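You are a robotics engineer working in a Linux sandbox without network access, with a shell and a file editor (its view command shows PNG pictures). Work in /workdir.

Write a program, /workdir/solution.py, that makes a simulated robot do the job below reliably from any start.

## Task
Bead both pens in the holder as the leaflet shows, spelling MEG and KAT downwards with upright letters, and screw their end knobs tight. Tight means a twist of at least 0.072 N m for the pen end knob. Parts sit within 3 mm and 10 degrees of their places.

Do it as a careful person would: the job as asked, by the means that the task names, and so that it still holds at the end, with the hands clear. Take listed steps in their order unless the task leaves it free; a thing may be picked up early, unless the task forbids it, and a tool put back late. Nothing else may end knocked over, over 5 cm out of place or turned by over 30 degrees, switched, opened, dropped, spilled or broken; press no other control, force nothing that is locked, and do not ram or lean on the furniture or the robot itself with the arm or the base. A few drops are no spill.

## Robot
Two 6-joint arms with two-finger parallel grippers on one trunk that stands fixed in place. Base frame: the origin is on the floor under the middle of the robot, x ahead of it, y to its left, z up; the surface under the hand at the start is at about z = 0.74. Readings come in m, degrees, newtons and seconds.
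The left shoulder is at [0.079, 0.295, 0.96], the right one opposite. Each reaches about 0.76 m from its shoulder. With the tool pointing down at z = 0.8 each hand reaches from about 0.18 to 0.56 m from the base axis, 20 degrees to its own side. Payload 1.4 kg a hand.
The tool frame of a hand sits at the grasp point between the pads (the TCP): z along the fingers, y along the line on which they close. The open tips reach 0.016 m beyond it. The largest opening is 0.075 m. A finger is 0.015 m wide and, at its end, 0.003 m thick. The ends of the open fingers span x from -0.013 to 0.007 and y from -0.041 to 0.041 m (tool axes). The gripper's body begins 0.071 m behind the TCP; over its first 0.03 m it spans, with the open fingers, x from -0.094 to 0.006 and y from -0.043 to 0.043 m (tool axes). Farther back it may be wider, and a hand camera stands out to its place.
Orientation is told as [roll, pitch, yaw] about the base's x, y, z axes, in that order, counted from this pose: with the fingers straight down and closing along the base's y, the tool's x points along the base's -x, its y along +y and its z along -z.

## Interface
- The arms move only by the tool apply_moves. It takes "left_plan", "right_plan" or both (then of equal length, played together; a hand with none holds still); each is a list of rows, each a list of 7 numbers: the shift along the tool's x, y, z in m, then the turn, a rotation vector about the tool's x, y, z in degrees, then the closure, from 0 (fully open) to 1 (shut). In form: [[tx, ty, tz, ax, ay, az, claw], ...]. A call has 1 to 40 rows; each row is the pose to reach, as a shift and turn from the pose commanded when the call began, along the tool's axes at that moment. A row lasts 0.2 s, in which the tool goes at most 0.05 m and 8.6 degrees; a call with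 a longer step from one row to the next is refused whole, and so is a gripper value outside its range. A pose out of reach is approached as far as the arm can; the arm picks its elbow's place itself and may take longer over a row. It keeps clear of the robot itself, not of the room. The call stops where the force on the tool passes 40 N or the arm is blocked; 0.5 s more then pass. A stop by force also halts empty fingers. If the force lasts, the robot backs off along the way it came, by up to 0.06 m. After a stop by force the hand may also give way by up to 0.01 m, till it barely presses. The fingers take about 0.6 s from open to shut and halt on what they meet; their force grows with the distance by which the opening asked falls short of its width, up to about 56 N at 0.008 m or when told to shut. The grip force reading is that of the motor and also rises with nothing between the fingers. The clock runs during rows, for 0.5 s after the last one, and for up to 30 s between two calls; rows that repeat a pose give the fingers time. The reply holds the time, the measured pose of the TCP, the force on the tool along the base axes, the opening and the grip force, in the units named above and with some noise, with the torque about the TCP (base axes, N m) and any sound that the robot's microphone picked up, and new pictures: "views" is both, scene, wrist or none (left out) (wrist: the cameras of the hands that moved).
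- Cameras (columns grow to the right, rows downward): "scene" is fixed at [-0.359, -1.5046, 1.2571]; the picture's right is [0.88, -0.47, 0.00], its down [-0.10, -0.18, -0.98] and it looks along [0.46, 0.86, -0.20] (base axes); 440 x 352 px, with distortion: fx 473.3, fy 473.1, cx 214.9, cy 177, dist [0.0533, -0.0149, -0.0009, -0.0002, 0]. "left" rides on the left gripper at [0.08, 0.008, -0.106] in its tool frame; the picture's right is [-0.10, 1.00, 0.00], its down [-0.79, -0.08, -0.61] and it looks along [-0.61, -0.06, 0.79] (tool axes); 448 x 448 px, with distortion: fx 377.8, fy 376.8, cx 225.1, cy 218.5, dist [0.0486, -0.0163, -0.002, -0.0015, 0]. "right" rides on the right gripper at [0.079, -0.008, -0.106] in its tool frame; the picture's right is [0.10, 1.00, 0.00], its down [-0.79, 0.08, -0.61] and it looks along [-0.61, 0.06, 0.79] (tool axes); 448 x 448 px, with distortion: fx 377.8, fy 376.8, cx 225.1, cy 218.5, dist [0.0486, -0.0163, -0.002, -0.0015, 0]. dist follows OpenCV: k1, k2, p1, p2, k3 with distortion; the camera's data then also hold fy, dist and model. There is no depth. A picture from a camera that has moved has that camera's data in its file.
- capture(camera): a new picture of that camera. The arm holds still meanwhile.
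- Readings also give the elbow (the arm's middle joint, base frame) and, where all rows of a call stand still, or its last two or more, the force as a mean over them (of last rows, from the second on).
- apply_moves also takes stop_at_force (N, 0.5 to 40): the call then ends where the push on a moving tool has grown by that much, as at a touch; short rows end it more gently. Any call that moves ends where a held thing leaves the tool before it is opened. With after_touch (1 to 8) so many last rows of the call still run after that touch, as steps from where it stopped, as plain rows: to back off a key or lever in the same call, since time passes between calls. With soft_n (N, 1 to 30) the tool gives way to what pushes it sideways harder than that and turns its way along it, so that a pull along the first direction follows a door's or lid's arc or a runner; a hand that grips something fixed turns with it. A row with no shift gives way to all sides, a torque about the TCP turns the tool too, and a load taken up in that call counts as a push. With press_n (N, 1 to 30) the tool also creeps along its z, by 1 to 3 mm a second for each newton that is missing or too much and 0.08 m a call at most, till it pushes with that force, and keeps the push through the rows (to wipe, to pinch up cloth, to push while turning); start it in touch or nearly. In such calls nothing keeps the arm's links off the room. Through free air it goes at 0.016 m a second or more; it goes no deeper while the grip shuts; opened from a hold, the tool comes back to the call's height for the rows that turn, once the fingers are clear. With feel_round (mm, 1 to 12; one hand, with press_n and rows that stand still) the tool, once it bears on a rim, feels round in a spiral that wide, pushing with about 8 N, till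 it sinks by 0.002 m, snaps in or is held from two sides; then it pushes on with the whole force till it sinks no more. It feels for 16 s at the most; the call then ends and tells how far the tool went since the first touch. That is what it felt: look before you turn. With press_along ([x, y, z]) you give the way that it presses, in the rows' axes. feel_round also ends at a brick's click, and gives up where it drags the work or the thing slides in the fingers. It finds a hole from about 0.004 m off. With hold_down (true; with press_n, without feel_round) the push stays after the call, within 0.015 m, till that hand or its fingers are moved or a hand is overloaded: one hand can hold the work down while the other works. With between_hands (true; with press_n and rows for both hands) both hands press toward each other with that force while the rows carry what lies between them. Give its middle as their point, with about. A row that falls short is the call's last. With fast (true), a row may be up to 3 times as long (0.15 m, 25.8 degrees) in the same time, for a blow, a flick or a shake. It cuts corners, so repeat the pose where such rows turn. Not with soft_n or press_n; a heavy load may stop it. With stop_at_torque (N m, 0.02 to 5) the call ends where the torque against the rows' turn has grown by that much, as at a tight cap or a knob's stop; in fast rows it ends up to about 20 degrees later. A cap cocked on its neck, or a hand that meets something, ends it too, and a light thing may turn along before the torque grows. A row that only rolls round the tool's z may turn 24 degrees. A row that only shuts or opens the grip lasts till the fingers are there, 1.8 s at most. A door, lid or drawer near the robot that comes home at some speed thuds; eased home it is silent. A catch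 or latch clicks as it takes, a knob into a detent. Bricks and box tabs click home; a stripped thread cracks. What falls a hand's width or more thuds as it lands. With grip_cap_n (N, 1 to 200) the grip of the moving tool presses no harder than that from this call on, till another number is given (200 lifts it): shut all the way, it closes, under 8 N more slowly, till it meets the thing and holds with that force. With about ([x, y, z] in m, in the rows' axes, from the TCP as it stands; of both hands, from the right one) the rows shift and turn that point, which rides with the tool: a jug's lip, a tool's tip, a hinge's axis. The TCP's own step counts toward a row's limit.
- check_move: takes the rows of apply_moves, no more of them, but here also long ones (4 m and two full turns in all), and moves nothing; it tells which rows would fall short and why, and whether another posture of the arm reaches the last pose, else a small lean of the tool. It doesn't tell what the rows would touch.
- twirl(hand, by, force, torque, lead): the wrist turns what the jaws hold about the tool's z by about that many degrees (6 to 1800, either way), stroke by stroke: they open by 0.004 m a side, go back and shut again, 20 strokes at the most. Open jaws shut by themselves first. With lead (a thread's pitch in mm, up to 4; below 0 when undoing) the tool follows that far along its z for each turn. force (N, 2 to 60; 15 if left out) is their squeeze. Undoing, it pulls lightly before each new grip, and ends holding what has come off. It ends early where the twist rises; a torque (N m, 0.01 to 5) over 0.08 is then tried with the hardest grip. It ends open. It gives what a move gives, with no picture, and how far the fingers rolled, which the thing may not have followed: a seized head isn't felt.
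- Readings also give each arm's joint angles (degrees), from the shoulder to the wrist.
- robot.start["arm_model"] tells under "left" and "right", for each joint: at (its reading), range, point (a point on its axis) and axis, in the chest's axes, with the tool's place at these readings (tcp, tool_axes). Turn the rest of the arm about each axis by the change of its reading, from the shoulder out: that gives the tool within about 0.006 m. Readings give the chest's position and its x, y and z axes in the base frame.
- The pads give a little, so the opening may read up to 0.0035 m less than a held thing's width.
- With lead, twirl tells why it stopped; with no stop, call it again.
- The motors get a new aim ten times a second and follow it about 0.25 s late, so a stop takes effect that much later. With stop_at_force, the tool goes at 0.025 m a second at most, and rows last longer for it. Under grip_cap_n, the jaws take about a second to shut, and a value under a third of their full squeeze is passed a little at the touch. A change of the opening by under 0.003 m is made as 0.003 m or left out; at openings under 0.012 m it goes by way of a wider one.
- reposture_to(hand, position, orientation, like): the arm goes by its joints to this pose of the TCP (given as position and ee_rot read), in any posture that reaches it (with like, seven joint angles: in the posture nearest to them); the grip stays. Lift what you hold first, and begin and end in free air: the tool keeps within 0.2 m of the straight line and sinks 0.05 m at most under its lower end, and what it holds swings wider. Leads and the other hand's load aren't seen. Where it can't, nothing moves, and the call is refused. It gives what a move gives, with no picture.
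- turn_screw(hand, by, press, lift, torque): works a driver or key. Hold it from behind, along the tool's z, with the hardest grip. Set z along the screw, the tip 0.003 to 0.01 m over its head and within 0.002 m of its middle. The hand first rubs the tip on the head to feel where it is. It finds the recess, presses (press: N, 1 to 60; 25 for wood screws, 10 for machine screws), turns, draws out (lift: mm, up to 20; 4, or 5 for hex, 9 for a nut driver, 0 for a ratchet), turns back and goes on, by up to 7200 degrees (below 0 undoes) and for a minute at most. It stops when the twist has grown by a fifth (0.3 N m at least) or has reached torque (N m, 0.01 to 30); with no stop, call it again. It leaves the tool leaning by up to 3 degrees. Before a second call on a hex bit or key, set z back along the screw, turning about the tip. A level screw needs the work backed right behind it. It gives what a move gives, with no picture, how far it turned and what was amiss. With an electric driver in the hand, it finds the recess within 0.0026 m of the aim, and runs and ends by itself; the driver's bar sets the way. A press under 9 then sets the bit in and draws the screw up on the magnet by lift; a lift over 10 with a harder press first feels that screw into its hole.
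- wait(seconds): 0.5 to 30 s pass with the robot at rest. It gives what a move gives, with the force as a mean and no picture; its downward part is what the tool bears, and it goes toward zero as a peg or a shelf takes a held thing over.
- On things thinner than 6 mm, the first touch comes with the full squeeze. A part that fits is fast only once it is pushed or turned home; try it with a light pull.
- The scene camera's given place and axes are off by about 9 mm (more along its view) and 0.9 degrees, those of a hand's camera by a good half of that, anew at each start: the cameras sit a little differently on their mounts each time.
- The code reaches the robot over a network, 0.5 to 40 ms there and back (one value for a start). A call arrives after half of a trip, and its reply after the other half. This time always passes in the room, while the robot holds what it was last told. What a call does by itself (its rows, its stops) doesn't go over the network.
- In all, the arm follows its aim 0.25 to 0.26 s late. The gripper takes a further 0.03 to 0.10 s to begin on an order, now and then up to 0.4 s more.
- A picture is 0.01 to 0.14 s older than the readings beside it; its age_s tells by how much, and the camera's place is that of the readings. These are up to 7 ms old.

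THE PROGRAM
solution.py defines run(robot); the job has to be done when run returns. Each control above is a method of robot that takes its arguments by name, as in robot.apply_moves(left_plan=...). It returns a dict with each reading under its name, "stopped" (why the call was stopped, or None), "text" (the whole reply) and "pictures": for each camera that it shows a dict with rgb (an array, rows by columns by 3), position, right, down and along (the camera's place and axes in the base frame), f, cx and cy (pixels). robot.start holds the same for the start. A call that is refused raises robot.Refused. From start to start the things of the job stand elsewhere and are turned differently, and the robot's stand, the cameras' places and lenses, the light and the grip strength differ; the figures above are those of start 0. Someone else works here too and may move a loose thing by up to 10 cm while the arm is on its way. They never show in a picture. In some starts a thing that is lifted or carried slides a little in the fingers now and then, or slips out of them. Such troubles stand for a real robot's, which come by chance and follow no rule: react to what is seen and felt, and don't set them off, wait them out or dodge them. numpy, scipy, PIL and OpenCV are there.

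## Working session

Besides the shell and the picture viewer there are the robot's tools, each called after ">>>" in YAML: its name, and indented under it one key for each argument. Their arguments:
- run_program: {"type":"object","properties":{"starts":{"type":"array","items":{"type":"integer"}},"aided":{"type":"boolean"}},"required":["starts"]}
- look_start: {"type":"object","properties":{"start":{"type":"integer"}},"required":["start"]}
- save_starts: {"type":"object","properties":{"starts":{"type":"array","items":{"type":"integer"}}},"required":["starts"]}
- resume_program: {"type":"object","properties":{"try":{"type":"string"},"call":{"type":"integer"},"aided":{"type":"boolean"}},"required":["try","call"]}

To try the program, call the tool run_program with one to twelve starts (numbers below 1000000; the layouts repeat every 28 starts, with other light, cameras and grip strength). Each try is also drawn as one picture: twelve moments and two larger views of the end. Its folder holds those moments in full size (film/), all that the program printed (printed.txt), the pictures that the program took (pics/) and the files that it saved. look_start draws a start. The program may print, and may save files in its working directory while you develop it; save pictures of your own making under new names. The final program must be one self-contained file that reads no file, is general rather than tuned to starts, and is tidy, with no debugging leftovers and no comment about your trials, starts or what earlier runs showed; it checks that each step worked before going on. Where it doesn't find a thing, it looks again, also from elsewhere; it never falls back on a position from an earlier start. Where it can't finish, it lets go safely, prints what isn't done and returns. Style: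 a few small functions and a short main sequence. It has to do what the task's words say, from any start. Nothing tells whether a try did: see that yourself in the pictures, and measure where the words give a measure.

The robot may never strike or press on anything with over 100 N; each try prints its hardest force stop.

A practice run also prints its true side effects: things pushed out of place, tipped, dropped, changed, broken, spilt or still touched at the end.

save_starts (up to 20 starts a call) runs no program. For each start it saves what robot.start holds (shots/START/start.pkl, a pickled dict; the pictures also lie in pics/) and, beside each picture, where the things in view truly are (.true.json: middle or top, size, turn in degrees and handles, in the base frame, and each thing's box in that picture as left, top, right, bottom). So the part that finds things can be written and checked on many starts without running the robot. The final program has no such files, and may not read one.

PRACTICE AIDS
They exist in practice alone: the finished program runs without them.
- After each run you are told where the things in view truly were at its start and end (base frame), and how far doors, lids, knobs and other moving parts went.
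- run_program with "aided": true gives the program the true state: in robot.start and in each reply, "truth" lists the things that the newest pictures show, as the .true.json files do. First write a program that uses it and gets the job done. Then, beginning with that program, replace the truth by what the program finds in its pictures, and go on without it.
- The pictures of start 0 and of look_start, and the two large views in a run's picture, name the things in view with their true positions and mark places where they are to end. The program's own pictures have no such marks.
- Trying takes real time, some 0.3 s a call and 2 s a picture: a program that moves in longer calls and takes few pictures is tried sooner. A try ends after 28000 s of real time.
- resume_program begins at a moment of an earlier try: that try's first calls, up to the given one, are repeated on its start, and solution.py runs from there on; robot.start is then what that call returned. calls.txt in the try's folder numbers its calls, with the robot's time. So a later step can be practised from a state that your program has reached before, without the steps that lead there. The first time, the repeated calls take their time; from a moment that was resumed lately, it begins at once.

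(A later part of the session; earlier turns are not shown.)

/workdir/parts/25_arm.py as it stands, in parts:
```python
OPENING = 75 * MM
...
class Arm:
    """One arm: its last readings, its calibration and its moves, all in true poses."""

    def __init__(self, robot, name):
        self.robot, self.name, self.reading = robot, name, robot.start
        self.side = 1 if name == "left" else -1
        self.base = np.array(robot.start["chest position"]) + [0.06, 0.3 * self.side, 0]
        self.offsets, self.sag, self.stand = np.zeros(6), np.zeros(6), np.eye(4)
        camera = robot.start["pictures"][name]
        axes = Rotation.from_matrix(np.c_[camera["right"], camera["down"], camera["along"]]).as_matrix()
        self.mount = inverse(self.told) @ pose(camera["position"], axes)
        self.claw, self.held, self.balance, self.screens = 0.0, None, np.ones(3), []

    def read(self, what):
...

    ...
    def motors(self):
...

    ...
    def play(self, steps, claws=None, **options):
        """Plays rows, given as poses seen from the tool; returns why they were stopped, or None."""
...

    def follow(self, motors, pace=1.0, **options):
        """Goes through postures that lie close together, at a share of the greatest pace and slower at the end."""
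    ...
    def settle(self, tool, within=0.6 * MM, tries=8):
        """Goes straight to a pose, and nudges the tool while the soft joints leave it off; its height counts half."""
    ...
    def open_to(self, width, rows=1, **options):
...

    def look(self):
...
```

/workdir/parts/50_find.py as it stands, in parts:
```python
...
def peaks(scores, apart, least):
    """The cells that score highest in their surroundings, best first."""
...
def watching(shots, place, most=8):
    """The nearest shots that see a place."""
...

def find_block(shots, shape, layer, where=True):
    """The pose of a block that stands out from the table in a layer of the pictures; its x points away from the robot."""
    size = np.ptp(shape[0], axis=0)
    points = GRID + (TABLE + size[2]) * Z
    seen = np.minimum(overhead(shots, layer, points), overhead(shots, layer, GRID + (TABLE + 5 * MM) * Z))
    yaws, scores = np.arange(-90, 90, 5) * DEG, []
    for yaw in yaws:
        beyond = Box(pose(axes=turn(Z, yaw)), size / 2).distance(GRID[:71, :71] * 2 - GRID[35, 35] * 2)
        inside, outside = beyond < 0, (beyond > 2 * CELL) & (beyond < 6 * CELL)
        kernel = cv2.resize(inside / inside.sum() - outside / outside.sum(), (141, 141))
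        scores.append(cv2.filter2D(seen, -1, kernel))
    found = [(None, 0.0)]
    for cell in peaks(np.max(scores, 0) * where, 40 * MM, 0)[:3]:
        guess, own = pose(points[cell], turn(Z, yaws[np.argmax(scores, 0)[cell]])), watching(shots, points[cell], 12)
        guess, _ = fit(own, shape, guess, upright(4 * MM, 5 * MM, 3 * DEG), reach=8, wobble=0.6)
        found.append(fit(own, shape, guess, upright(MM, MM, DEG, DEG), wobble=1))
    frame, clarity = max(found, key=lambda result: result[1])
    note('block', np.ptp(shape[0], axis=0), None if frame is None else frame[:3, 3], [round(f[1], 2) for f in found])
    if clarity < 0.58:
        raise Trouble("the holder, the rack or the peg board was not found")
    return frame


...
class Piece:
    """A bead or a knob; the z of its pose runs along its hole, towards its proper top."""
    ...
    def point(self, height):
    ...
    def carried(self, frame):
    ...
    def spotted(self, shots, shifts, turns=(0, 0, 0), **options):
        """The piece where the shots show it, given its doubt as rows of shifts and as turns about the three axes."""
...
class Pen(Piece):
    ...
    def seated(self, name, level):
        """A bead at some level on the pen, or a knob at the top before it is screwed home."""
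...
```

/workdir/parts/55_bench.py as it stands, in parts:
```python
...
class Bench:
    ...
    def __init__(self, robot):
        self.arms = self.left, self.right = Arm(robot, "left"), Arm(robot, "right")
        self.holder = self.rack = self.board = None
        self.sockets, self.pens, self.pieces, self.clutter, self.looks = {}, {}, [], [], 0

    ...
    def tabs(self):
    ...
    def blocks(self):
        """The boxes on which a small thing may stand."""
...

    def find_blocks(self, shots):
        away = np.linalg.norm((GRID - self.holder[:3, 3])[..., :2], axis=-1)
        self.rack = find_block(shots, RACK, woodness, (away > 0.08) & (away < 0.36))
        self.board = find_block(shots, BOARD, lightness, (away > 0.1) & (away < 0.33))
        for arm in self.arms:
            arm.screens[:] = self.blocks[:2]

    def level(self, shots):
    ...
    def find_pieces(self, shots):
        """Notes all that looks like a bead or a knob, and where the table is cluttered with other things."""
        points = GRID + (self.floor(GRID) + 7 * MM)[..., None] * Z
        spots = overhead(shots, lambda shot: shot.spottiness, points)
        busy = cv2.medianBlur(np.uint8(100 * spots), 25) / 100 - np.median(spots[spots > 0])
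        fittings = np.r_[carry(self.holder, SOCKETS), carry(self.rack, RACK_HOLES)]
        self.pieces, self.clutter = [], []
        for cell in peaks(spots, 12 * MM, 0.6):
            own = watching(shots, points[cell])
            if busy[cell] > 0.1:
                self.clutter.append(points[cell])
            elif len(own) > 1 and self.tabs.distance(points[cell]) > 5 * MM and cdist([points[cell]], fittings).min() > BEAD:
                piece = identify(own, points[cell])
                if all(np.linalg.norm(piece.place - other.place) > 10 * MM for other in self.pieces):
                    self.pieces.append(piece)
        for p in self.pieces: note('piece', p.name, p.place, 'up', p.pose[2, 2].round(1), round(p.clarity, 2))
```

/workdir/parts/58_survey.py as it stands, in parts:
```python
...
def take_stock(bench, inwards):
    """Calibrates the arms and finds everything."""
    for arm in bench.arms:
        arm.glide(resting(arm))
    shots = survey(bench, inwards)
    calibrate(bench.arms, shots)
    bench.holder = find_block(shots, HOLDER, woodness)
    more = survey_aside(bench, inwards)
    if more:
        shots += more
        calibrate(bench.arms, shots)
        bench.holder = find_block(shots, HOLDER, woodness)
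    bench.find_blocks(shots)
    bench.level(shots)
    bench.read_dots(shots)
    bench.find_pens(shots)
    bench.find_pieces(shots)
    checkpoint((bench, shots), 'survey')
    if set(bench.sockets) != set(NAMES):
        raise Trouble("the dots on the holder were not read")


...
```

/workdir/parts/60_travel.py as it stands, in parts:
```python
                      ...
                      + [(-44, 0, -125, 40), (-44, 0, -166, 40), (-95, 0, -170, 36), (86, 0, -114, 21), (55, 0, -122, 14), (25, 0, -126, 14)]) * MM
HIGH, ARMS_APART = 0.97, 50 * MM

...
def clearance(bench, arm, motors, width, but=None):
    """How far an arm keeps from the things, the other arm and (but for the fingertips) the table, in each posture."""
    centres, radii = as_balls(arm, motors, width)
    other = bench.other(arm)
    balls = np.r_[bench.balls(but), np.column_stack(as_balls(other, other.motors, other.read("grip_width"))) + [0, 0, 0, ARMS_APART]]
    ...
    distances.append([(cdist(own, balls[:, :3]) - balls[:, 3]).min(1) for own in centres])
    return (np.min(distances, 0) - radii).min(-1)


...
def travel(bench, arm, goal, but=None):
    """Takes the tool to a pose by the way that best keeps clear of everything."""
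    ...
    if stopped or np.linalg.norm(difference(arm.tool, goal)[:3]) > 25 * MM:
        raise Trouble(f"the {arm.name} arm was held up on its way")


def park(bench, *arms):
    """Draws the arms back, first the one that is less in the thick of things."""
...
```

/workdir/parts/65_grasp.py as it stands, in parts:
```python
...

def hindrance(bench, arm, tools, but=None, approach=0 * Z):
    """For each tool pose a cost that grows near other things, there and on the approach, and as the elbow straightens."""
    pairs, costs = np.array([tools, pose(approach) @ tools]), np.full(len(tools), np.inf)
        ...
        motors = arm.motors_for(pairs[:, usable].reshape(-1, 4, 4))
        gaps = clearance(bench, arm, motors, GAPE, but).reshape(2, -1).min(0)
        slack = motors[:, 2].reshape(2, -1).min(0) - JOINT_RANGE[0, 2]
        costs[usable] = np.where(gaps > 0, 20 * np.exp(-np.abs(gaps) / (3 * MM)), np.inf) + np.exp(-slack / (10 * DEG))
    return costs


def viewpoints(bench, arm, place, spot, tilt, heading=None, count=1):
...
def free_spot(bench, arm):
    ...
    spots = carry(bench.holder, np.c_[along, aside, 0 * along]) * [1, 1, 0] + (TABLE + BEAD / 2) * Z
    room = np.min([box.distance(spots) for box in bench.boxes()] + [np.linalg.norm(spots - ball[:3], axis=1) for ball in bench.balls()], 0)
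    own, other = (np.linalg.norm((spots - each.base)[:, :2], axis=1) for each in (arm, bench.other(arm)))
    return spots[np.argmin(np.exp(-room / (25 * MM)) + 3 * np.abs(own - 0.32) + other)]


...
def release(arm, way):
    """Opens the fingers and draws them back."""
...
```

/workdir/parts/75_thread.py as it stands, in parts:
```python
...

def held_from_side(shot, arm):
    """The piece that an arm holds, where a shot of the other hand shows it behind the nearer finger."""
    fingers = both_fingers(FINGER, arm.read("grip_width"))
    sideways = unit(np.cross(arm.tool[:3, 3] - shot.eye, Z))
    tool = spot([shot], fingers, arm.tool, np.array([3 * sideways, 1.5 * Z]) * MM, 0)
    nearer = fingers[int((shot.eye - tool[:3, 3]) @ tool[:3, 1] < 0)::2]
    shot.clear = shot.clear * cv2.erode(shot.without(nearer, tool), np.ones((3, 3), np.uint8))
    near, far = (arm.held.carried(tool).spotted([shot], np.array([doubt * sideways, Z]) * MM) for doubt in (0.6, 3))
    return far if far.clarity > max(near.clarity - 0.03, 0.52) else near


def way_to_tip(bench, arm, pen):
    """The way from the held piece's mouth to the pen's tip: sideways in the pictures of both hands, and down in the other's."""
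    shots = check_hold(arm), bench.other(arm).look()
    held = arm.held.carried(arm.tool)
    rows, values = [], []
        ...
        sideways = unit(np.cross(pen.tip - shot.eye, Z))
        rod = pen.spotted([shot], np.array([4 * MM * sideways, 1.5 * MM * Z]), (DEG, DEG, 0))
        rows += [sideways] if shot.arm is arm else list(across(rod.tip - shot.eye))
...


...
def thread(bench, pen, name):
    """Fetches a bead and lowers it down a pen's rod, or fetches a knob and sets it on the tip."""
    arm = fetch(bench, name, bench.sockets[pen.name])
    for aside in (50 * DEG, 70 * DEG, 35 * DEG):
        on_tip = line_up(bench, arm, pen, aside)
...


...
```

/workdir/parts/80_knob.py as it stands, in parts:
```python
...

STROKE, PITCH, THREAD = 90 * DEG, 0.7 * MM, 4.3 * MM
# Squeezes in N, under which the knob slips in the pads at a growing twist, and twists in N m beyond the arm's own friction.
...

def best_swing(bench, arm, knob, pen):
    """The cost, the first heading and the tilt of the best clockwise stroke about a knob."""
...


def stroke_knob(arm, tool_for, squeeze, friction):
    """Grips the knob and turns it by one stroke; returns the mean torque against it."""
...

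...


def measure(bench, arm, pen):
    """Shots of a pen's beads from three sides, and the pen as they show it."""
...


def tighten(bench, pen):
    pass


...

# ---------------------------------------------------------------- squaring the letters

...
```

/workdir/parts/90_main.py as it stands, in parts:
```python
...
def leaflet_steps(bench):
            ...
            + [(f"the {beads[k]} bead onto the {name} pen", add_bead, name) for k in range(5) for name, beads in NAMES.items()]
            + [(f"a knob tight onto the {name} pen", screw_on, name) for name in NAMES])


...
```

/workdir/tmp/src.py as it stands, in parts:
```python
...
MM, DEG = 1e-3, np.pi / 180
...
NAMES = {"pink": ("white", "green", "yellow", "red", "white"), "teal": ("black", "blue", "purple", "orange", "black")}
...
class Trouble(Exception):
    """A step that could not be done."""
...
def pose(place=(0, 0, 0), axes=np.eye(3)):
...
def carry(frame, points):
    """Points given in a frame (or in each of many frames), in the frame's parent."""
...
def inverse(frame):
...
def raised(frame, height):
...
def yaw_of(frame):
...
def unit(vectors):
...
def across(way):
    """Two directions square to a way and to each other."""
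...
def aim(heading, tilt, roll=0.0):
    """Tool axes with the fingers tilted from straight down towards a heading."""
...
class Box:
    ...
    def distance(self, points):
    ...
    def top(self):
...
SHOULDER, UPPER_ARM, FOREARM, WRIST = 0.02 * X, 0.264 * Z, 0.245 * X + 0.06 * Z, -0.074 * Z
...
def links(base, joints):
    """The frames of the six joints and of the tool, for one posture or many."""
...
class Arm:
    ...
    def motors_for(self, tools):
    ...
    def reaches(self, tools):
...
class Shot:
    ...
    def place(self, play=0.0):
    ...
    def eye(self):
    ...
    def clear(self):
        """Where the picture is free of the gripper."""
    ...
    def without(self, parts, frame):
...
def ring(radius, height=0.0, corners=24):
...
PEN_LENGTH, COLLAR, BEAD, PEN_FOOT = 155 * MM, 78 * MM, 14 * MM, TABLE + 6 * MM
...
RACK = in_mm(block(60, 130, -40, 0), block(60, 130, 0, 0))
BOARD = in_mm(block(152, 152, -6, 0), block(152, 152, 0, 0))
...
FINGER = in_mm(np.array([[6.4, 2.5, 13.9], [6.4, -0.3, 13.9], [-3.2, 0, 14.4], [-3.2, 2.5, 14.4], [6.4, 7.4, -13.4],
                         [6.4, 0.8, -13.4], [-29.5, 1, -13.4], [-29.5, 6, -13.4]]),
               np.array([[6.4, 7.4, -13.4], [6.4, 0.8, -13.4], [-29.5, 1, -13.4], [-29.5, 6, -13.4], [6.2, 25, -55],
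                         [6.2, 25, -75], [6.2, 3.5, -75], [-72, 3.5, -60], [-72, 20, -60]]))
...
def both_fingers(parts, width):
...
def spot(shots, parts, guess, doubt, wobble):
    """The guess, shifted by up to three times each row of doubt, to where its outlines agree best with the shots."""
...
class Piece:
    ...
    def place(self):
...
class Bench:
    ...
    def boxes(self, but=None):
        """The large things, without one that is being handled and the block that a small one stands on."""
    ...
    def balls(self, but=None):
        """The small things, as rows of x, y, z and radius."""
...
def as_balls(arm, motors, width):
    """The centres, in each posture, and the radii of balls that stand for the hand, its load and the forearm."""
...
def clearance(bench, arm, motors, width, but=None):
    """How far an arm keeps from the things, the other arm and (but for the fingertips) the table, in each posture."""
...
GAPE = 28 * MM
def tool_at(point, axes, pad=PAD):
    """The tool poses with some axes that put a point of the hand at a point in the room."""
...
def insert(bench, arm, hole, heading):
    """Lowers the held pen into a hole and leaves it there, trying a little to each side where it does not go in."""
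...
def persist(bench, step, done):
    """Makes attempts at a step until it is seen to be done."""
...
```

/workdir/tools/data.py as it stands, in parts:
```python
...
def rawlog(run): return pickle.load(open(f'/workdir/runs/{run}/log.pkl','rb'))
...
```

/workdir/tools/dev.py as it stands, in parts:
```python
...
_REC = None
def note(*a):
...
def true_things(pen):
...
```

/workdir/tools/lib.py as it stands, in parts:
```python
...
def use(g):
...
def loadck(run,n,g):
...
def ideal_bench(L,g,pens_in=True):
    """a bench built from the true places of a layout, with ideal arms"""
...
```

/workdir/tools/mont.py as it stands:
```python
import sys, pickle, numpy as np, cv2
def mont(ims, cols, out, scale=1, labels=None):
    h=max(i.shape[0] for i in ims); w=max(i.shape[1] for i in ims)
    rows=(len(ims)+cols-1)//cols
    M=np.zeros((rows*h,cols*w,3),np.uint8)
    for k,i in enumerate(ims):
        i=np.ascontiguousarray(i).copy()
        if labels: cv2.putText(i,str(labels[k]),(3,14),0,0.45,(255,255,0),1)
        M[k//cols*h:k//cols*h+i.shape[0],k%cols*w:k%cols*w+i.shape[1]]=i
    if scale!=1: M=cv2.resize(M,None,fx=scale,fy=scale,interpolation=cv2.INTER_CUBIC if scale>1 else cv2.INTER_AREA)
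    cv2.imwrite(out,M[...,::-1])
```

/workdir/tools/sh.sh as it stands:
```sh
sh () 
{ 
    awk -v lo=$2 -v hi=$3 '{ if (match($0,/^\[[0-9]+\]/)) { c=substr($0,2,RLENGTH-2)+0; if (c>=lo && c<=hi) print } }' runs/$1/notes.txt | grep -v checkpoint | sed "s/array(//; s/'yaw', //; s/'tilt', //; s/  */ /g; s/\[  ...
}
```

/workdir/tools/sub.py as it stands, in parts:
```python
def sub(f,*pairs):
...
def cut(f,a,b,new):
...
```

```bash
cd /workdir && source tools/sh.sh; sh 026_start66 173 340 | grep -v "\] piece"; python3 tools/calls.py 026_start66 183 198 | cut -c1-260
```

```text
[173] examine knob -> knob [0.6424 -0.0047 0.749 ] [-1.6 1.8 1.6] up 1.0 0.66 true ([3., 1., -1.]), 44.0, -4, 0, 0)
[173] SPECIAL orange {'blue': np.float64(0.6), 'yellow': np.float64(1.8), 'purple': np.float64(0.3), 'green': np.float64(0.2), 'white': np.float64(13.4), 'red': np.float64(2.6), 'black': np.
[173] STEP bead
[174] grasp left orange inf h/t/r/twist/lean [-25. -40. 0. 0. -40.]
[174] grasp right orange 32.0 h/t/r/twist/lean [35. 65. 60. 38. -43.]
[174] views right [(9, 60, np.float64(1.7), np.float64(0.0)), (-21, 60, np.float64(2.3), np.float64(0.0)), (39, 60, np.float64(2.3), np.float64(0.0))]
[180] read [('orange', 3, np.float64(1.0), 40), ('orange', 3, np.float64(0.0), 16), ('orange', 3, np.float64(0.0), 16)]
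[180] examine orange -> orange [0.7791 -0.1804 0.7456] [0.4 0.6 -0.7] up 1.0 0.85 true ([-1., 1., 1.]), 65.0, -25, 0, 0)
[180] grasp right orange 33.2 h/t/r/twist/lean [35. 65. 60. 38. -43.]
[182] pick orange [-2.4 0.8 -1. ] 0.74 0.85
[194] TROUBLE the orange piece is not in the fingers
[197] TROUBLE the right arm was held up on its way
[198] views left [(-26, 50, np.float64(1.0), np.float64(0.0)), (34, 50, np.float64(1.0), np.float64(0.0))]
[202] sits orange [1.3 0.5 0.2] 0.56 piece 0.11 bare 0.34 true ([213., -239., -84.]), 66.0, 5, 0, 0)
[203] grasp left orange 25.2 h/t/r/twist/lean [-64. 55. -45. 35. -135.]
[203] grasp right orange 16.5 h/t/r/twist/lean [36. 5. 60. 11. -177.]
[203] views right [(4, 35, np.float64(1.0), np.float64(0.0)), (-66, 35, np.float64(1.0), np.float64(0.0)), (74, 35, np.float64(1.0), np.float64(0.0))]
[209] read [('orange', 7, np.float64(-1.0), 23), ('orange', 7, np.float64(0.0), 22), ('orange', 7, np.float64(0.0), 22)]
[209] examine orange -> orange [0.5102 -0.2762 0.746 ] [5.4 -8.7 -2. ] up -1.0 0.08 true ([258., 96., 1.]), 66.0, 70, 0, 180)
[272] block [0.06 0.13 0.04] [0.8461 -0.048 0.7856] [0.0, np.float64(0.48), np.float64(0.11), np.float64(0.01)]
[272] TROUBLE the holder, the rack or the peg board was not found
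[272] views left [(-26, 50, np.float64(1.0), np.float64(0.0)), (34, 50, np.float64(1.0), np.float64(0.0))]
[276] sits orange [0.6 0.5 0.3] 0.53 piece 0.11 bare 0.31 true ([214., -239., -84.]), 66.0, 10, 0, 0)
[339] block [0.06 0.13 0.04] [0.8224 -0.0397 0.8032] [0.0, np.float64(0.32), np.float64(0.11), np.float64(0.3)]
[339] TROUBLE the holder, the rack or the peg board was not found
[339] EXP TROUBLE a step failed again and again ~~~~~~~~^^^^^^^^^^^^^^^
[339] STEP knob
[339] grasp left knob 1.5 h/t/r/twist/lean [6. 45. 0. 0. 45.]
[339] grasp right knob 6.5 h/t/r/twist/lean [26. 45. 0. 0. 45.]
[339] views left [(12, 55, np.float64(1.0), np.float64(0.0)), (-78, 55, np.float64(1.7), np.float64(0.0)), (-8, 40, np.float64(3.2), np.float64(0.0))]
183 apply_moves right 3 [0.007, 0.019, 0.004, -1.022, 0.568, 0.475, 0.627] {} stopped None pos [0.7842, -0.1791, 0.7706] J [6.4, 87.5, 35.9, -7.3, 62.5, -76.4] F [-2.5, -0.2, 6.0] w 0.0275
184 apply_moves right 2 [0.004, 0.011, 0.0, -1.552, 0.65, 1.245, 0.627] {} stopped None pos [0.784, -0.1784, 0.7696] J [6.5, 87.6, 36.2, -7.9, 62.7, -76.4] F [2.3, 0.3, 6.2] w 0.0274
185 apply_moves right 2 [0.004, 0.01, -0.0, -1.646, 0.673, 1.322, 0.627] {} stopped None pos [0.7839, -0.1802, 0.7687] J [6.4, 87.6, 36.6, -8.4, 62.7, -76.3] F [2.3, 0.7, 6.4] w 0.0274
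186 apply_moves right 2 [0.003, 0.01, 0.0, -1.792, 0.629, 1.295, 0.627] {} stopped None pos [0.7839, -0.1797, 0.766] J [6.4, 88.5, 34.3, -6.1, 62.6, -76.2] F [-6.7, -0.3, 11.2] w 0.0272
187 apply_moves right 2 [0.002, 0.008, -0.0, -1.228, 0.557, 0.935, 0.627] {} stopped None pos [0.7831, -0.1792, 0.7659] J [6.5, 88.2, 35.2, -6.6, 62.9, -76.3] F [7.5, 0.5, 6.3] w 0.027
188 apply_moves right 2 [0.003, 0.008, -0.0, -1.254, 0.457, 1.015, 0.627] {} stopped None pos [0.7827, -0.1811, 0.765] J [6.4, 87.8, 36.1, -7.2, 62.9, -76.2] F [6.8, 1.3, 8.6] w 0.027
189 apply_moves right 2 [0.002, 0.008, 0.0, -1.306, 0.359, 0.966, 0.627] {} stopped None pos [0.7821, -0.1811, 0.764] J [6.4, 87.6, 36.6, -7.5, 63.0, -76.2] F [4.4, 0.4, 10.0] w 0.0269
190 apply_moves right 2 [0.002, 0.007, 0.001, -1.271, 0.308, 0.942, 0.627] {} stopped None pos [0.782, -0.1803, 0.7632] J [6.5, 88.2, 34.9, -5.5, 62.9, -76.1] F [3.7, 0.6, 12.3] w 0.0269
191 apply_moves right 2 [0.002, 0.006, 0.0, -0.866, 0.272, 0.653, 0.627] {} stopped None pos [0.7813, -0.1796, 0.7625] J [6.5, 87.7, 36.8, -7.6, 63.0, -75.9] F [2.8, 0.7, 13.4] w 0.0269
192 apply_moves right 1 [0.0, 0.0, 0.0, 0.0, 0.0, 0.0, 1.0] {} stopped None pos [0.7751, -0.1779, 0.7519] J [6.7, 87.8, 37.0, -5.3, 63.0, -75.8] F [-2.7, 1.1, 13.2] w 0.0
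193 apply_moves right 3 [-0.009, -0.016, -0.009, -0.001, 0.007, -0.002, 1.0] {} stopped None pos [0.7731, -0.1812, 0.7559] J [6.5, 87.2, 34.9, 0.0, 63.1, -75.7] F [7.3, 2.5, 5.0] w 0.0
194 apply_moves right 1 [0.0, 0.0, 0.0, 0.0, 0.0, 0.0, 1.0] {'views': 'wrist'} stopped None pos [0.7728, -0.1813, 0.7558] J [6.5, 87.1, 35.0, 0.2, 63.1, -75.7] F [3.9, 1.7, 5.9] w 0.0
195 apply_moves right 1 [0.0, 0.0, 0.0, 0.0, 0.0, 0.0, 0.627] {'grip_cap_n': 200} stopped None pos [0.7786, -0.1814, 0.7655] J [6.5, 87.1, 34.4, -1.2, 63.2, -76.2] F [7.3, 0.5, 8.6] w 0.0272
196 apply_moves right 1 [0.0, 0.0, 0.0, -0.002, 0.002, 0.001, 0.627] {} stopped None pos [0.7786, -0.1814, 0.7655] J [6.5, 87.1, 34.4, -1.2, 63.2, -76.2] F [6.7, 1.3, 9.0] w 0.0272
197 apply_moves right 24 [-0.223, 0.086, -0.606, -0.033, 49.512, 83.109, 0.627] {} stopped None pos [0.7579, -0.1862, 0.7722] J [6.3, 90.9, 15.6, 25.9, 63.5, -73.9] F [-2.3, -0.8, 2.1] w 0.0281
198 apply_moves right 24 [-0.165, 0.209, -0.571, 8.514, 38.642, 79.605, 0.627] {} stopped None pos [0.2152, -0.3043, 1.0751] J [-3.1, -29.9, 103.8, 84.4, 87.2, -5.3] F [0.6, 0.9, 1.5] w 0.0281
```

```bash
cd /workdir && python3 - <<'E'
import cv2,glob
ims=[cv2.imread(f) for f in ['shots/9/pics/000_scene.png','shots/11/pics/000_scene.png']] if glob.glob('shots/9/pics/000_scene.png') else None
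print(glob.glob('shots/9/*'),glob.glob('shots/9/pics/*'))
import numpy as np
cv2.imwrite('tmp/a.png',cv2.resize(np.hstack(ims),None,fx=1.7,fy=1.7,interpolation=cv2.INTER_CUBIC))
E
```

```text
['shots/9/start.pkl', 'shots/9/pics'] ['shots/9/pics/000_scene.png', 'shots/9/pics/000_left.json', 'shots/9/pics/000_left.png', 'shots/9/pics/000_scene.json', 'shots/9/pics/000_scene.true.json', 'shots/9/pics/000_right.true.json', 'shots/9/pics/000_right.png', 'shots/9/pics/000_left.true.json', 'shots/9/pics/000_right.json']
```

View /workdir/tmp/a.png

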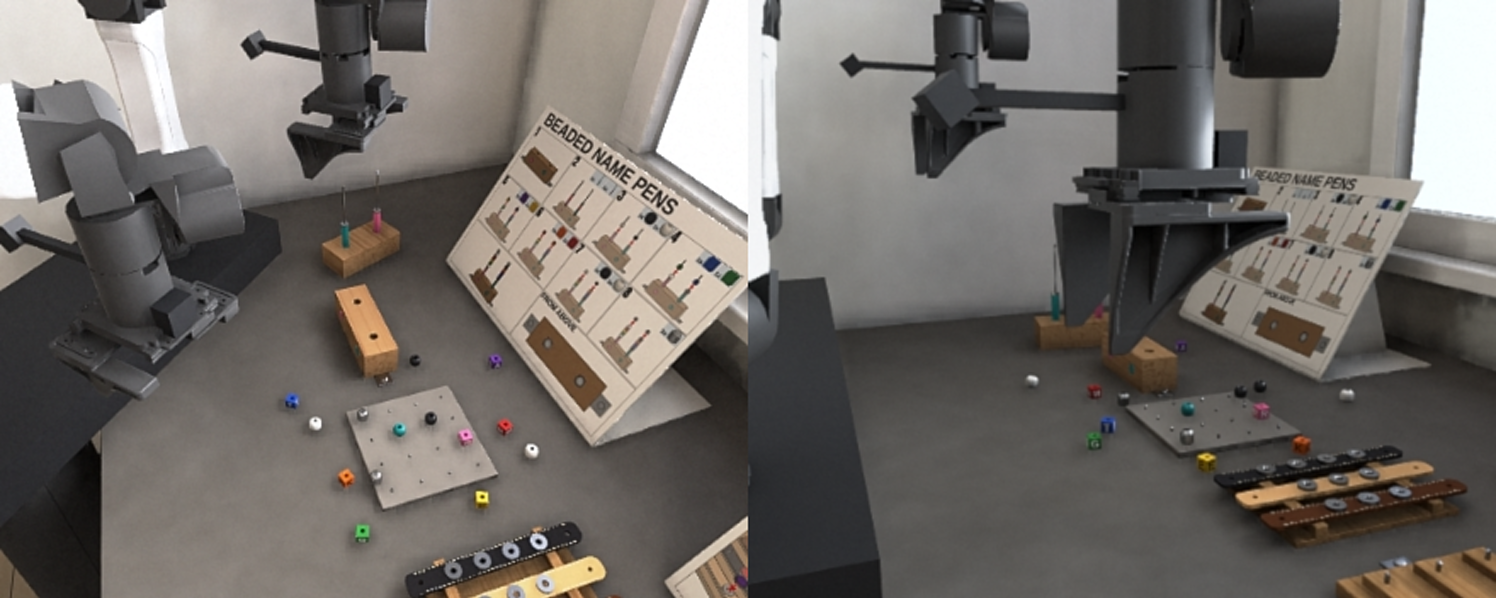

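```bash
cd /workdir && cp -r parts tmp/parts_ctx6
cat > tools/t73.py <<'E'
import sys; sys.path.insert(0,'/workdir/tools')
from data import *
from lib import *
use(globals())
b=ideal_bench(9,globals()); rows=[]
for run in sorted(os.listdir('/workdir/runs')):
    if not os.path.exists(f'/workdir/runs/{run}/log.pkl') or run[:3]<'024': continue
    for i,(n,k,r) in enumerate(rawlog(run)):
        for a in b.arms:
            if f'{a.name}_plan' in k:
                a.reading=r; m=a.motors; c,rad=as_balls(a,m,.04); c=c[:-6];rad=rad[:-6]
                F=links(a.base,m)
                col=a.base+np.linspace(-.1,0,6)[:,None]*Z; up=carry(F[1],np.linspace(0,1,8)[:,None]*UPPER_ARM)
                rows.append((run,i,'body' in r['text'],(cdist(c,col).min(1)-rad).min(),(cdist(c,up).min(1)-rad).min(),np.linalg.norm(F[2][:2,3]-[-.05,0])))
for j in (3,4,5):
    print([(r[0][-2:],r[1],r[2],round(r[j]*1e3)) for r in sorted(rows,key=lambda r:r[j])[:12]])
E
python3 tools/t73.py; cat tools/t46.py
```

```text
[('65', 125, True, 59), ('65', 98, True, 61), ('65', 107, True, 61), ('65', 116, True, 61), ('59', 68, False, 115), ('59', 67, False, 115), ('66', 67, False, 128), ('66', 68, False, 128), ('65', 110, False, 130), ('65', 109, False, 130), ('65', 118, False, 131), ('65', 119, False, 131)]
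[('65', 125, True, 42), ('65', 98, True, 43), ('65', 107, True, 43), ('65', 116, True, 43), ('28', 485, False, 74), ('28', 977, False, 74), ('28', 609, False, 75), ('33', 294, False, 75), ('28', 1006, False, 75), ('40', 1, False, 75), ('34', 33, False, 75), ('28', 834, False, 75)]
[('65', 125, True, 176), ('65', 116, True, 178), ('65', 98, True, 178), ('65', 107, True, 179), ('33', 65, False, 210), ('61', 65, False, 211), ('61', 66, False, 211), ('33', 66, False, 211), ('34', 65, False, 214), ('34', 66, False, 214), ('41', 65, False, 222), ('41', 70, False, 224)]
from lib import *
import time
use(globals())
N=[]
def note(*a): N.append(a)
for L in map(int,sys.argv[1:]):
    out=[];b=ideal_bench(L,globals(),True);t0=time.time()
    for p in b.pieces:
        if p.name in('pink','teal'): continue
        k=0 if p.name in('white','green','yellow','red') else 1
        N.clear();r=[best_grasp(b,a,p,carry(b.holder,SOCKETS)[k])[0] for a in b.arms];n=N[np.argmin(r)]
        if min(r)>3: out.append(f'{p.name} {n[1][0]} {n[3]} {n[5].astype(int).tolist()}'.replace(', ',' '))
    print(L,round(time.time()-t0),'; '.join(out),flush=True)
```

```bash
cd /workdir && source tools/sh.sh; sh 026_start39 60 150 | grep -v "\] piece\|finger\|calib" | head -40; python3 tools/pp.py 4 330 026_start39:65-76
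```

```text
[64] left [-0.1922 -0.4419 0.1311 1.9032 -0.0926 3.0157] [-0. 0.023 0.0035 0.0156 0.0158 0.0002] [78.182 7.1561 -110.4599]
[64] right [0.2147 -0.228 0.2052 0.5511 -1.3917 0.1634] [-0. 0.0235 0.0024 0.0125 0.0155 0.0001] [83.2561 -9.946 -109.0236]
[64] block [0.05 0.15 0.046] [0.5513 0.1471 0.7887] [0.0, np.float64(0.87), np.float64(0.66), np.float64(0.29)]
[64] block [0.06 0.13 0.04] [0.5302 0.3418 0.7819] [0.0, np.float64(0.76), np.float64(0.48), np.float64(0.19)]
[64] block [0.152 0.152 0.006] [0.5588 -0.059 0.7482] [0.0, np.float64(0.83), np.float64(0.32), np.float64(0.03)]
[64] pen teal [0.4956 0.3463 0.7457] [0.011 0.0377 0.9992] 0.52
[64] pen pink [0.5651 0.3367 0.7445] [0.0064 0.0092 0.9999] 0.49
[64] read [('orange', 4, np.float64(0.0), -2), ('orange', 4, np.float64(0.0), -3), ('yellow', 20, np.float64(0.0), -3)]
[64] STEP teal
[64] grasp left teal 26.5 h/t/r/twist/lean [73. 40. -15. 13. 40.]
[64] grasp right teal inf h/t/r/twist/lean [143. -40. 0. 30. -40.]
[64] views left [(6, 45, np.float64(1.0), np.float64(0.0)), (66, 45, np.float64(1.0), np.float64(0.0)), (-24, 15, np.float64(1.3), np.float64(0.0))]
[70] examine pen teal [-0.3 0.9 -0.9] 0.66 true ([3., 2., 1.]), -97.0, 113, 2, 2)
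[70] grasp left teal 34.6 h/t/r/twist/lean [83. 45. -15. 22. 44.]
[72] pick teal [-0.2 -0.4 -2.1] 0.68 0.66
[78] hold teal [-0. 0.1 8.9] moved [-2.3 0.1 -1.3 -0. -0.5 0. ] 0.38 0.0101 true ([5., 9., -1.]), -77.0, 131, 11, 11)
[78] travel left [0.545 0.107 0.866] gap -8
[80] hold teal [-1.6 0.1 11.2] moved [0. -0. 0.7 -0. 2.2 -0. ] 0.4 0.0101 true ([8., 4., 1.]), -149.0, 60, 3, 2)
[84] lower [-1.9 0.3 0.1] [-0.7, 0.0, 2.7] False
[86] views left [(-21, 50, np.float64(1.0), np.float64(0.0)), (-81, 50, np.float64(1.0), np.float64(0.0))]
[86] travel left [0.545 0.15 0.903] gap 5
[90] stands teal [-1.2 0.1 -1. ] 0.58 true ([5., 3., -1.]), -150.0, 0, 1, 0)
[90] STEP pink
[91] grasp left pink inf h/t/r/twist/lean [143. -40. 0. 30. -40.]
[91] grasp right pink inf h/t/r/twist/lean [143. -40. 0. 30. -40.]
```

View /workdir/tmp/a.png

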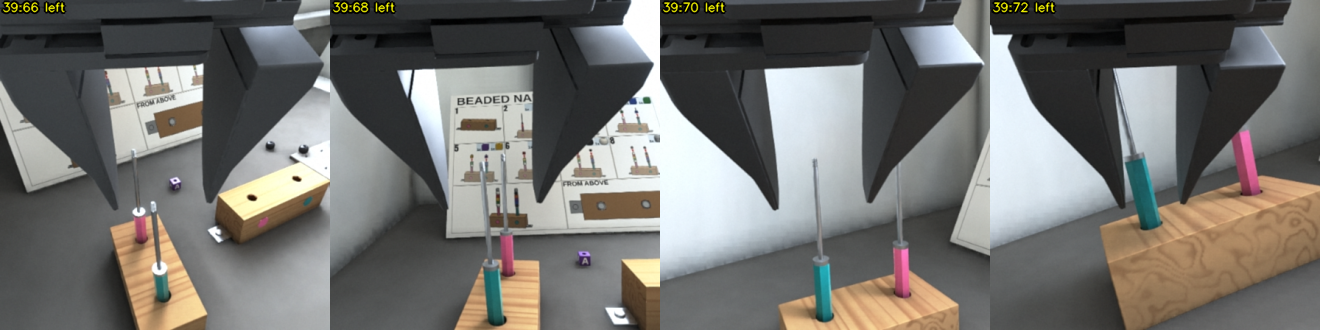

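```bash
cd /workdir && cat > tools/t74.py <<'E'
import sys; sys.path.insert(0,'/workdir/tools')
from lib import *
use(globals())
b,shots=loadck('026_start39',63,globals())
print([(p.name,p.place.round(3).tolist(),round(p.clarity,2)) for p in b.pieces if p.place[1]>.2]); print(np.round([c for c in b.clutter if c[1]>.2],3).tolist())
a=b.left;pen=b.pens['teal']
for h in (-37,-7,23,53):
    t=tool_at(pen.middle,aim(np.array([h*DEG]),np.array([47*DEG])))
    m=a.motors_for(t);c,r=as_balls(a,m,GAPE)
    print(h,a.reaches(t),(m/DEG).round(),[round(((x.distance(c)-r).min())*1e3) for x in b.boxes(pen)],((cdist(c[0],b.balls(pen)[:,:3])-b.balls(pen)[:,3]).min(1)-r).min().round(3),clearance(b,a,m,GAPE,pen))
print(yaw_of(b.holder)/DEG,yaw_of(b.rack)/DEG)
E
python3 tools/t74.py
```

```text
[('purple', [0.663, 0.236, 0.747], np.float64(0.68)), ('orange', [0.576, 0.353, 0.786], np.float64(0.29))]
[[0.492, 0.346, 0.787], [0.564, 0.336, 0.787], [0.494, 0.364, 0.787]]
-37 [ True] [[ 17.  28.  28. -90. -36. -46.]] [192, -1, 115, 116, 19, 319, 40] -0.003 [-0.0027]
-7 [ True] [[  10.   23.   40. -110.  -12.  -15.]] [164, 52, 111, 113, 19, 315, 53] -0.006 [-0.0056]
23 [ True] [[   2.   23.   39. -109.   16.   12.]] [174, 68, 109, 107, 19, 289, 42] -0.006 [-0.0057]
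53 [ True] [[ -5.  29.  26. -86.  38.  44.]] [221, 82, 108, 94, 19, 219, 28] -0.002 [-0.0023]
-0.3424809998132365 82.53744679546118
```

```bash
cd /workdir && cat tools/t71.py | head -50; cat tools/data.py | head -60
```

```text
import sys,re; sys.path.insert(0,'/workdir/tools')
from data import *
use(globals())
def fix(*ps):
    for p in ps: p.clarity=getattr(p,'clarity',0);p.sure=False
ROOT=in_mm(block(200,100,-100,-42))
def fingers_seen(shot,arm):
    fingers=both_fingers(FINGER,arm.read('grip_width'));sw=unit(np.cross(arm.tool[:3,3]-shot.eye,Z))
    view=copy(shot);view.clear=shot.clear*cv2.dilate(shot.without(fingers,arm.tool),np.ones((3,3),np.uint8))*(np.linalg.norm(np.moveaxis(np.mgrid[:448,:448],0,-1)[...,::-1]-shot.pixels(arm.tool[:3,3]),axis=-1)<R*378/np.linalg.norm(shot.eye-arm.tool[:3,3]))
    tool=spot([view],fingers,arm.tool,np.array([4*sw,4*Z])*MM,0)
    p,n=outline(view,fingers,arm.tool)
    return tool,view.agreement(view.pixels(carry(tool,p)),n).mean(),p,sw
R=float(sys.argv[1])*MM
E=[];ims=[];K=[]
for run,c,(shots,held,pen),T in gather(runs_of('024','026'),'sighted',globals()):
    fix(held,pen);own,side=shots;arm=own.arm;fix(arm.held)
    tool,cl,p,sw=fingers_seen(side,arm);d=(tool-arm.tool)[:3,3]/MM
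    E.append((run,c,d@sw,d[2],cl))
    im=crop(side,arm.tool[:3,3],60,2,[([q[None]+np.eye(3)*1e-4 for q in p[::2]],tool)],globals());ims.append(label(np.uint8(255*(im/255)**.6),f'{run[-2:]}:{c} {d@sw:.1f} {d[2]:.1f} {cl:.2f}'))
cl=np.array([e[4] for e in E]);print(np.percentile(cl,[0,5,25,50,75]))
k=np.argsort(cl);sheet([ims[i] for i in list(k[:18])+list(k[18::14])][:30],6)
for r in sorted({e[0] for e in E}):
    v=np.array([e[2:4] for e in E if e[0]==r]);print(r,v[:,1].round().astype(int).tolist())
"""datasets from the checkpoints of aided runs"""
from lib import *
def rawlog(run): return pickle.load(open(f'/workdir/runs/{run}/log.pkl','rb'))
def gather(runs,tag,g):
    out=[]
    for run in runs:
        log=rawlog(run);base=log[0][1].get('base',0)
        for c in cks(run,tag):
            try: d=loadck(run,c,g)
            except Exception as e: continue
            if not isinstance(d[0],(list,tuple)): continue
            T=[t for n,k,r in log[max(c-base-5,0):c-base+1] for t in r.get('truth',[])]
            T=list({(t['name'],tuple(np.round(t['centre'],2))):t for t in T}.values())
            out.append((run,c,d,T))
    return out
def runs_of(*prefixes): return sorted(os.path.basename(p) for x in prefixes for p in glob.glob(f'/workdir/runs/{x}_*') if os.path.exists(p+'/log.pkl'))
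def kind(t):
    n=t['name']; return 'knob' if 'knob' in n else n.split()[0]
def nearest(T,place,within=.02):
    T=[t for t in T if ('bead' in t['name'] and 'board' not in t['name']) or 'knob' in t['name']]
    if not T: return None
    t=min(T,key=lambda t:np.linalg.norm(t['centre']-place))
    return t if np.linalg.norm(t['centre']-place)<within else None
def label(im,s):
    im=im.copy();cv2.putText(im,s,(2,11),0,.4,(0,0,0),3,cv2.LINE_AA);cv2.putText(im,s,(2,11),0,.4,(255,255,0),1,cv2.LINE_AA);return im
def sheet(ims,cols,path='/workdir/tmp/a.png'):
    h,w=ims[0].shape[:2];ims=list(ims)+[np.zeros((h,w,3),np.uint8)]*(-len(ims)%cols)
    cv2.imwrite(path,np.vstack([np.hstack(ims[i:i+cols]) for i in range(0,len(ims),cols)])[...,::-1])

def survey_shots(run,c,g):
    b,shots=loadck(run,c,g)
    if isinstance(shots,list): return b,shots
    shots=[]
    for n,k,r in loadlog(run)[1:c+1]:
        for a in b.arms:
            if a.name in r.get('pictures',{}): a.reading=r;shots.append(g['Shot'](a,r['pictures'][a.name]))
    return b,shots
```

```bash
cd /workdir/tools && cat > ed.py <<'E'
from sub import *
# watcher
cut('75_thread.py','def held_from_side','def way_to_tip','''def held_from_side(shot, arm):
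    """The piece that an arm holds, where a shot of the other hand shows it behind the nearer finger."""
    fingers, sight = both_fingers(FINGER, arm.read("grip_width")), arm.tool[:3, 3] - shot.eye
    sideways, tips = unit(np.cross(sight, Z)), copy(shot)
    around = 1 - shot.without([ring(45 * MM) @ np.r_[across(sight), [Z]]], pose(arm.tool[:3, 3]))
    tips.clear = shot.clear * around * cv2.dilate(shot.without(fingers, arm.tool), np.ones((3, 3), np.uint8))
    tool = spot([tips], fingers, arm.tool, 4 * MM * np.array([sideways, Z]), 0)
    note('  fingers', ((tool - arm.tool)[:3, 3] / MM).round(1))
    nearer = fingers[int(sight @ tool[:3, 1] > 0)::2]
    shot.clear = shot.clear * cv2.erode(shot.without(nearer, tool), np.ones((3, 3), np.uint8))
    near, far = (arm.held.carried(tool).spotted([shot], np.array([doubt * sideways, Z]) * MM) for doubt in (0.6, 3))
    return far if far.clarity > max(near.clarity - 0.03, 0.52) else near


''')
sub('75_thread.py','1.5 * MM * Z]), (DEG, DEG, 0))','2.2 * MM * Z]), (DEG, DEG, 0))','(50 * DEG, 70 * DEG, 35 * DEG)','(50 * DEG, 38 * DEG, 60 * DEG)')
# clutter, blocks
sub('55_bench.py','''        for cell in peaks(spots, 12 * MM, 0.6):
            own = watching(shots, points[cell])
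            if busy[cell] > 0.1:
                self.clutter.append(points[cell])
            elif len(own) > 1 and self.tabs.distance(points[cell]) > 5 * MM and cdist([points[cell]], fittings).min() > BEAD:
''','''        for cell in peaks(spots * (self.tabs.distance(points) > 5 * MM), 12 * MM, 0.6):
            own = watching(shots, points[cell])
            if cdist([points[cell]], fittings).min() < 2 * BEAD:
                continue
            if busy[cell] > 0.1:
                self.clutter.append(points[cell])
            elif len(own) > 1:
''','''        for cell in peaks(spots * (self.tabs.distance(points) > 5 * MM), 12 * MM, 0.6):
            own = watching(shots, points[cell])
            if cdist([points[cell]], fittings).min() < 2 * BEAD:
''','''        for cell in peaks(spots, 12 * MM, 0.6):
            own = watching(shots, points[cell])
            if self.tabs.distance(points[cell]) < 5 * MM or cdist([points[cell]], fittings).min() < 2 * BEAD:
''','''        self.rack = find_block(shots, RACK, woodness, (away > 0.08) & (away < 0.36))
        self.board = find_block(shots, BOARD, lightness, (away > 0.1) & (away < 0.33))
        for arm in self.arms:
            arm.screens[:] = self.blocks[:2]
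''','''        self.screens.clear()
        self.rack = find_block(shots, RACK, woodness, (away > 0.08) & (away < 0.36), self.rack)
        self.board = find_block(shots, BOARD, lightness, (away > 0.1) & (away < 0.33), self.board)
        self.screens += self.blocks[:2]
''','''        self.arms = self.left, self.right = Arm(robot, "left"), Arm(robot, "right")
''','''        self.screens = []
        self.arms = self.left, self.right = Arm(robot, "left", self.screens), Arm(robot, "right", self.screens)
''','''    def find_blocks(self''','''    def room(self, points, but=None):
        """How far some points lie from the nearest thing."""
        balls = [np.linalg.norm(points - ball[:3], axis=-1) - ball[3] for ball in self.balls(but)]
        return np.min([box.distance(points) for box in self.boxes(but)] + balls, 0)

    def find_blocks(self''')
sub('25_arm.py','def __init__(self, robot, name):','def __init__(self, robot, name, screens):','self.claw, self.held, self.balance, self.screens = 0.0, None, np.ones(3), []','self.claw, self.held, self.balance, self.screens, self.barred = 0.0, None, np.ones(3), screens, []')
sub('50_find.py','def find_block(shots, shape, layer, where=True):','def find_block(shots, shape, layer, where=True, last_seen=None):','found = [(None, 0.0)]','found = [(last_seen, 0.58)]','''    if clarity < 0.58:
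        raise Trouble("the holder''','''    if frame is None:
        raise Trouble("the holder''','frame, clarity = max(found, key=lambda result: result[1])','frame = max(found, key=lambda result: result[1])[0]')
sub('58_survey.py','''    """Calibrates the arms and finds everything."""
''','''    """Calibrates the arms and finds everything."""
    bench.screens.clear()
    bench.rack = bench.board = None
''')
# own upper arm, barred postures
sub('60_travel.py','''HIGH, ARMS_APART''','''OWN_ARM = Box(pose(0.08 * Z), np.array([0.05, 0.05, 0.18]))
HIGH, ARMS_APART''','''    return (np.min(distances, 0) - radii).min(-1)
''','''    distances.append(np.where(radii < 30 * MM, OWN_ARM.distance(carry(inverse(links(arm.base, motors)[1]), centres)), 1))
    return (np.min(distances, 0) - radii).min(-1)
''','''        raise Trouble(f"the {arm.name} arm was held up''','''        arm.barred.append(motors[-1])
        raise Trouble(f"the {arm.name} arm was held up''')
sub('65_grasp.py','''def hindrance(bench, arm, tools, but=None, approach=0 * Z):
    """For each tool pose a cost that grows near other things, there and on the approach, and as the elbow straightens."""''','''def hindrance(bench, arm, tools, but=None, approach=0 * Z, width=GAPE):
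    """For each tool pose and its approach a cost that grows near things, a straight elbow and postures that were barred."""''','clearance(bench, arm, motors, GAPE, but)','clearance(bench, arm, motors, width, but)','''np.exp(-slack / (10 * DEG))
''','''np.exp(-slack / (10 * DEG))
        for barred in arm.barred:
            costs[usable] += 5 * np.exp(-((motors[-usable.sum():] - barred) ** 2).sum(1) / (25 * DEG) ** 2)
''','''    room = np.min([box.distance(spots) for box in bench.boxes()] + [np.linalg.norm(spots - ball[:3], axis=1) for ball in bench.balls()], 0)
''','','np.exp(-room / (25 * MM))','np.exp(-bench.room(spots) / (25 * MM))')
# knob
cut('80_knob.py','STROKE, PITCH','def best_swing','''# Long strokes with a light grip run a knob down, and slip once it is home. Short ones with the hardest grip tighten
# it; they end before the pen could skip in its socket.
STROKE, SHORT_STROKE, PEN_PLAY = 90 * DEG, 20 * DEG, 7 * DEG
LIGHT_GRIP, HARDEST_GRIP, TIGHT = 18, 200, 0.1


''')
cut('80_knob.py','def stroke_knob','def measure','')
cut('80_knob.py','def tighten','# ---------------------------------------------------------------- squaring','''class Winder:
    """A hand that turns the knob on a pen stroke by stroke, swinging about it; its angles count clockwise."""

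    def __init__(self, bench, pen):
        knob = pen.seated("knob", len(pen.beads))
        park(bench)
        self.arm = min(bench.arms, key=lambda arm: best_swing(bench, arm, knob, pen)[0])
        _, self.heading, self.tilt = best_swing(bench, self.arm, knob, pen)
        self.middle = measure(bench, self.arm, pen)[1].point(PEN_LENGTH + 1.5 * MM)
        self.arm.claw, self.angle = 1 - GAPE / OPENING, 0.0
        travel(bench, self.arm, raised(self.tool_at(0.0), 20 * MM), but=pen)

    def tool_at(self, angles):
        return tool_at(self.middle, aim(self.heading - angles, self.tilt + 0 * angles))

    def swing(self, angle, pace=1.0):
        if self.arm.follow(self.arm.motors_for(self.tool_at(np.linspace(self.angle, angle, 100))), pace):
            raise Trouble("the hand was stopped while turning the knob")
        self.angle = angle

    def grip(self, force):
        """Opens, goes back to the start and shuts; returns whether there is a knob in the fingers."""
        self.arm.open_to(GAPE)
        self.swing(0.0)
        self.arm.settle(self.tool_at(0.0), within=MM)
        self.arm.open_to(0, grip_cap_n=force) if force else None
        note('  grip', force, self.arm.read('grip_width'))
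        return 10 * MM < self.arm.read("grip_width") < 16 * MM

    def twist(self, force):
        """Makes a short stroke and eases off again; returns the torque that was read at its end."""
        self.grip(force)
        self.swing(SHORT_STROKE, 0.4)
        torque = np.mean([self.arm.play(np.eye(4)[None]) or self.arm.read("moment")[2] for _ in range(8)])
        note('twist', force, round(torque, 3), true_look(self.arm, self.middle))
        self.swing(-PEN_PLAY if force else 0.0, 0.4)
        note('  eased', true_look(self.arm, self.middle))
        return torque


def tighten(bench, pen):
    """Screws the knob on a pen down till it resists; returns whether there is one."""
    hand = Winder(bench, pen)
    try:
        friction = hand.twist(0)
        for strokes in (26, 3, 3, 4, 6):
            for _ in range(strokes):
                if not hand.grip(LIGHT_GRIP):
                    return False
                hand.swing(STROKE)
            if min(hand.twist(HARDEST_GRIP) for _ in range(2)) - friction > TIGHT:
                return True
        raise Trouble(f"the knob on the {pen.name} pen does not get tight")
    finally:
        release(hand.arm, 25 * MM * Z)


def screw_on(bench, name):
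    pen = bench.pens[name]
    persist(bench, lambda: thread(bench, pen, "knob"), lambda: tighten(bench, pen))


''')
sub('90_main.py','''for name in NAMES])''','''for name in NAMES]
            + [(f"the letters on the {name} pen square", square_cubes, name) for name in NAMES])''')
E
python3 ed.py && cd .. && cat >> tools/dev.py <<'E'
def true_look(arm, place):
    if 'truth' not in _REC.start: return None
    arm.look()
    return [(t[0][:2], t[1], t[2]) for t in true_things(Piece('x', pose(place)))]
E
grep -n "Arm(" -r tools/lib.py | head
```

```text
(no output)
```

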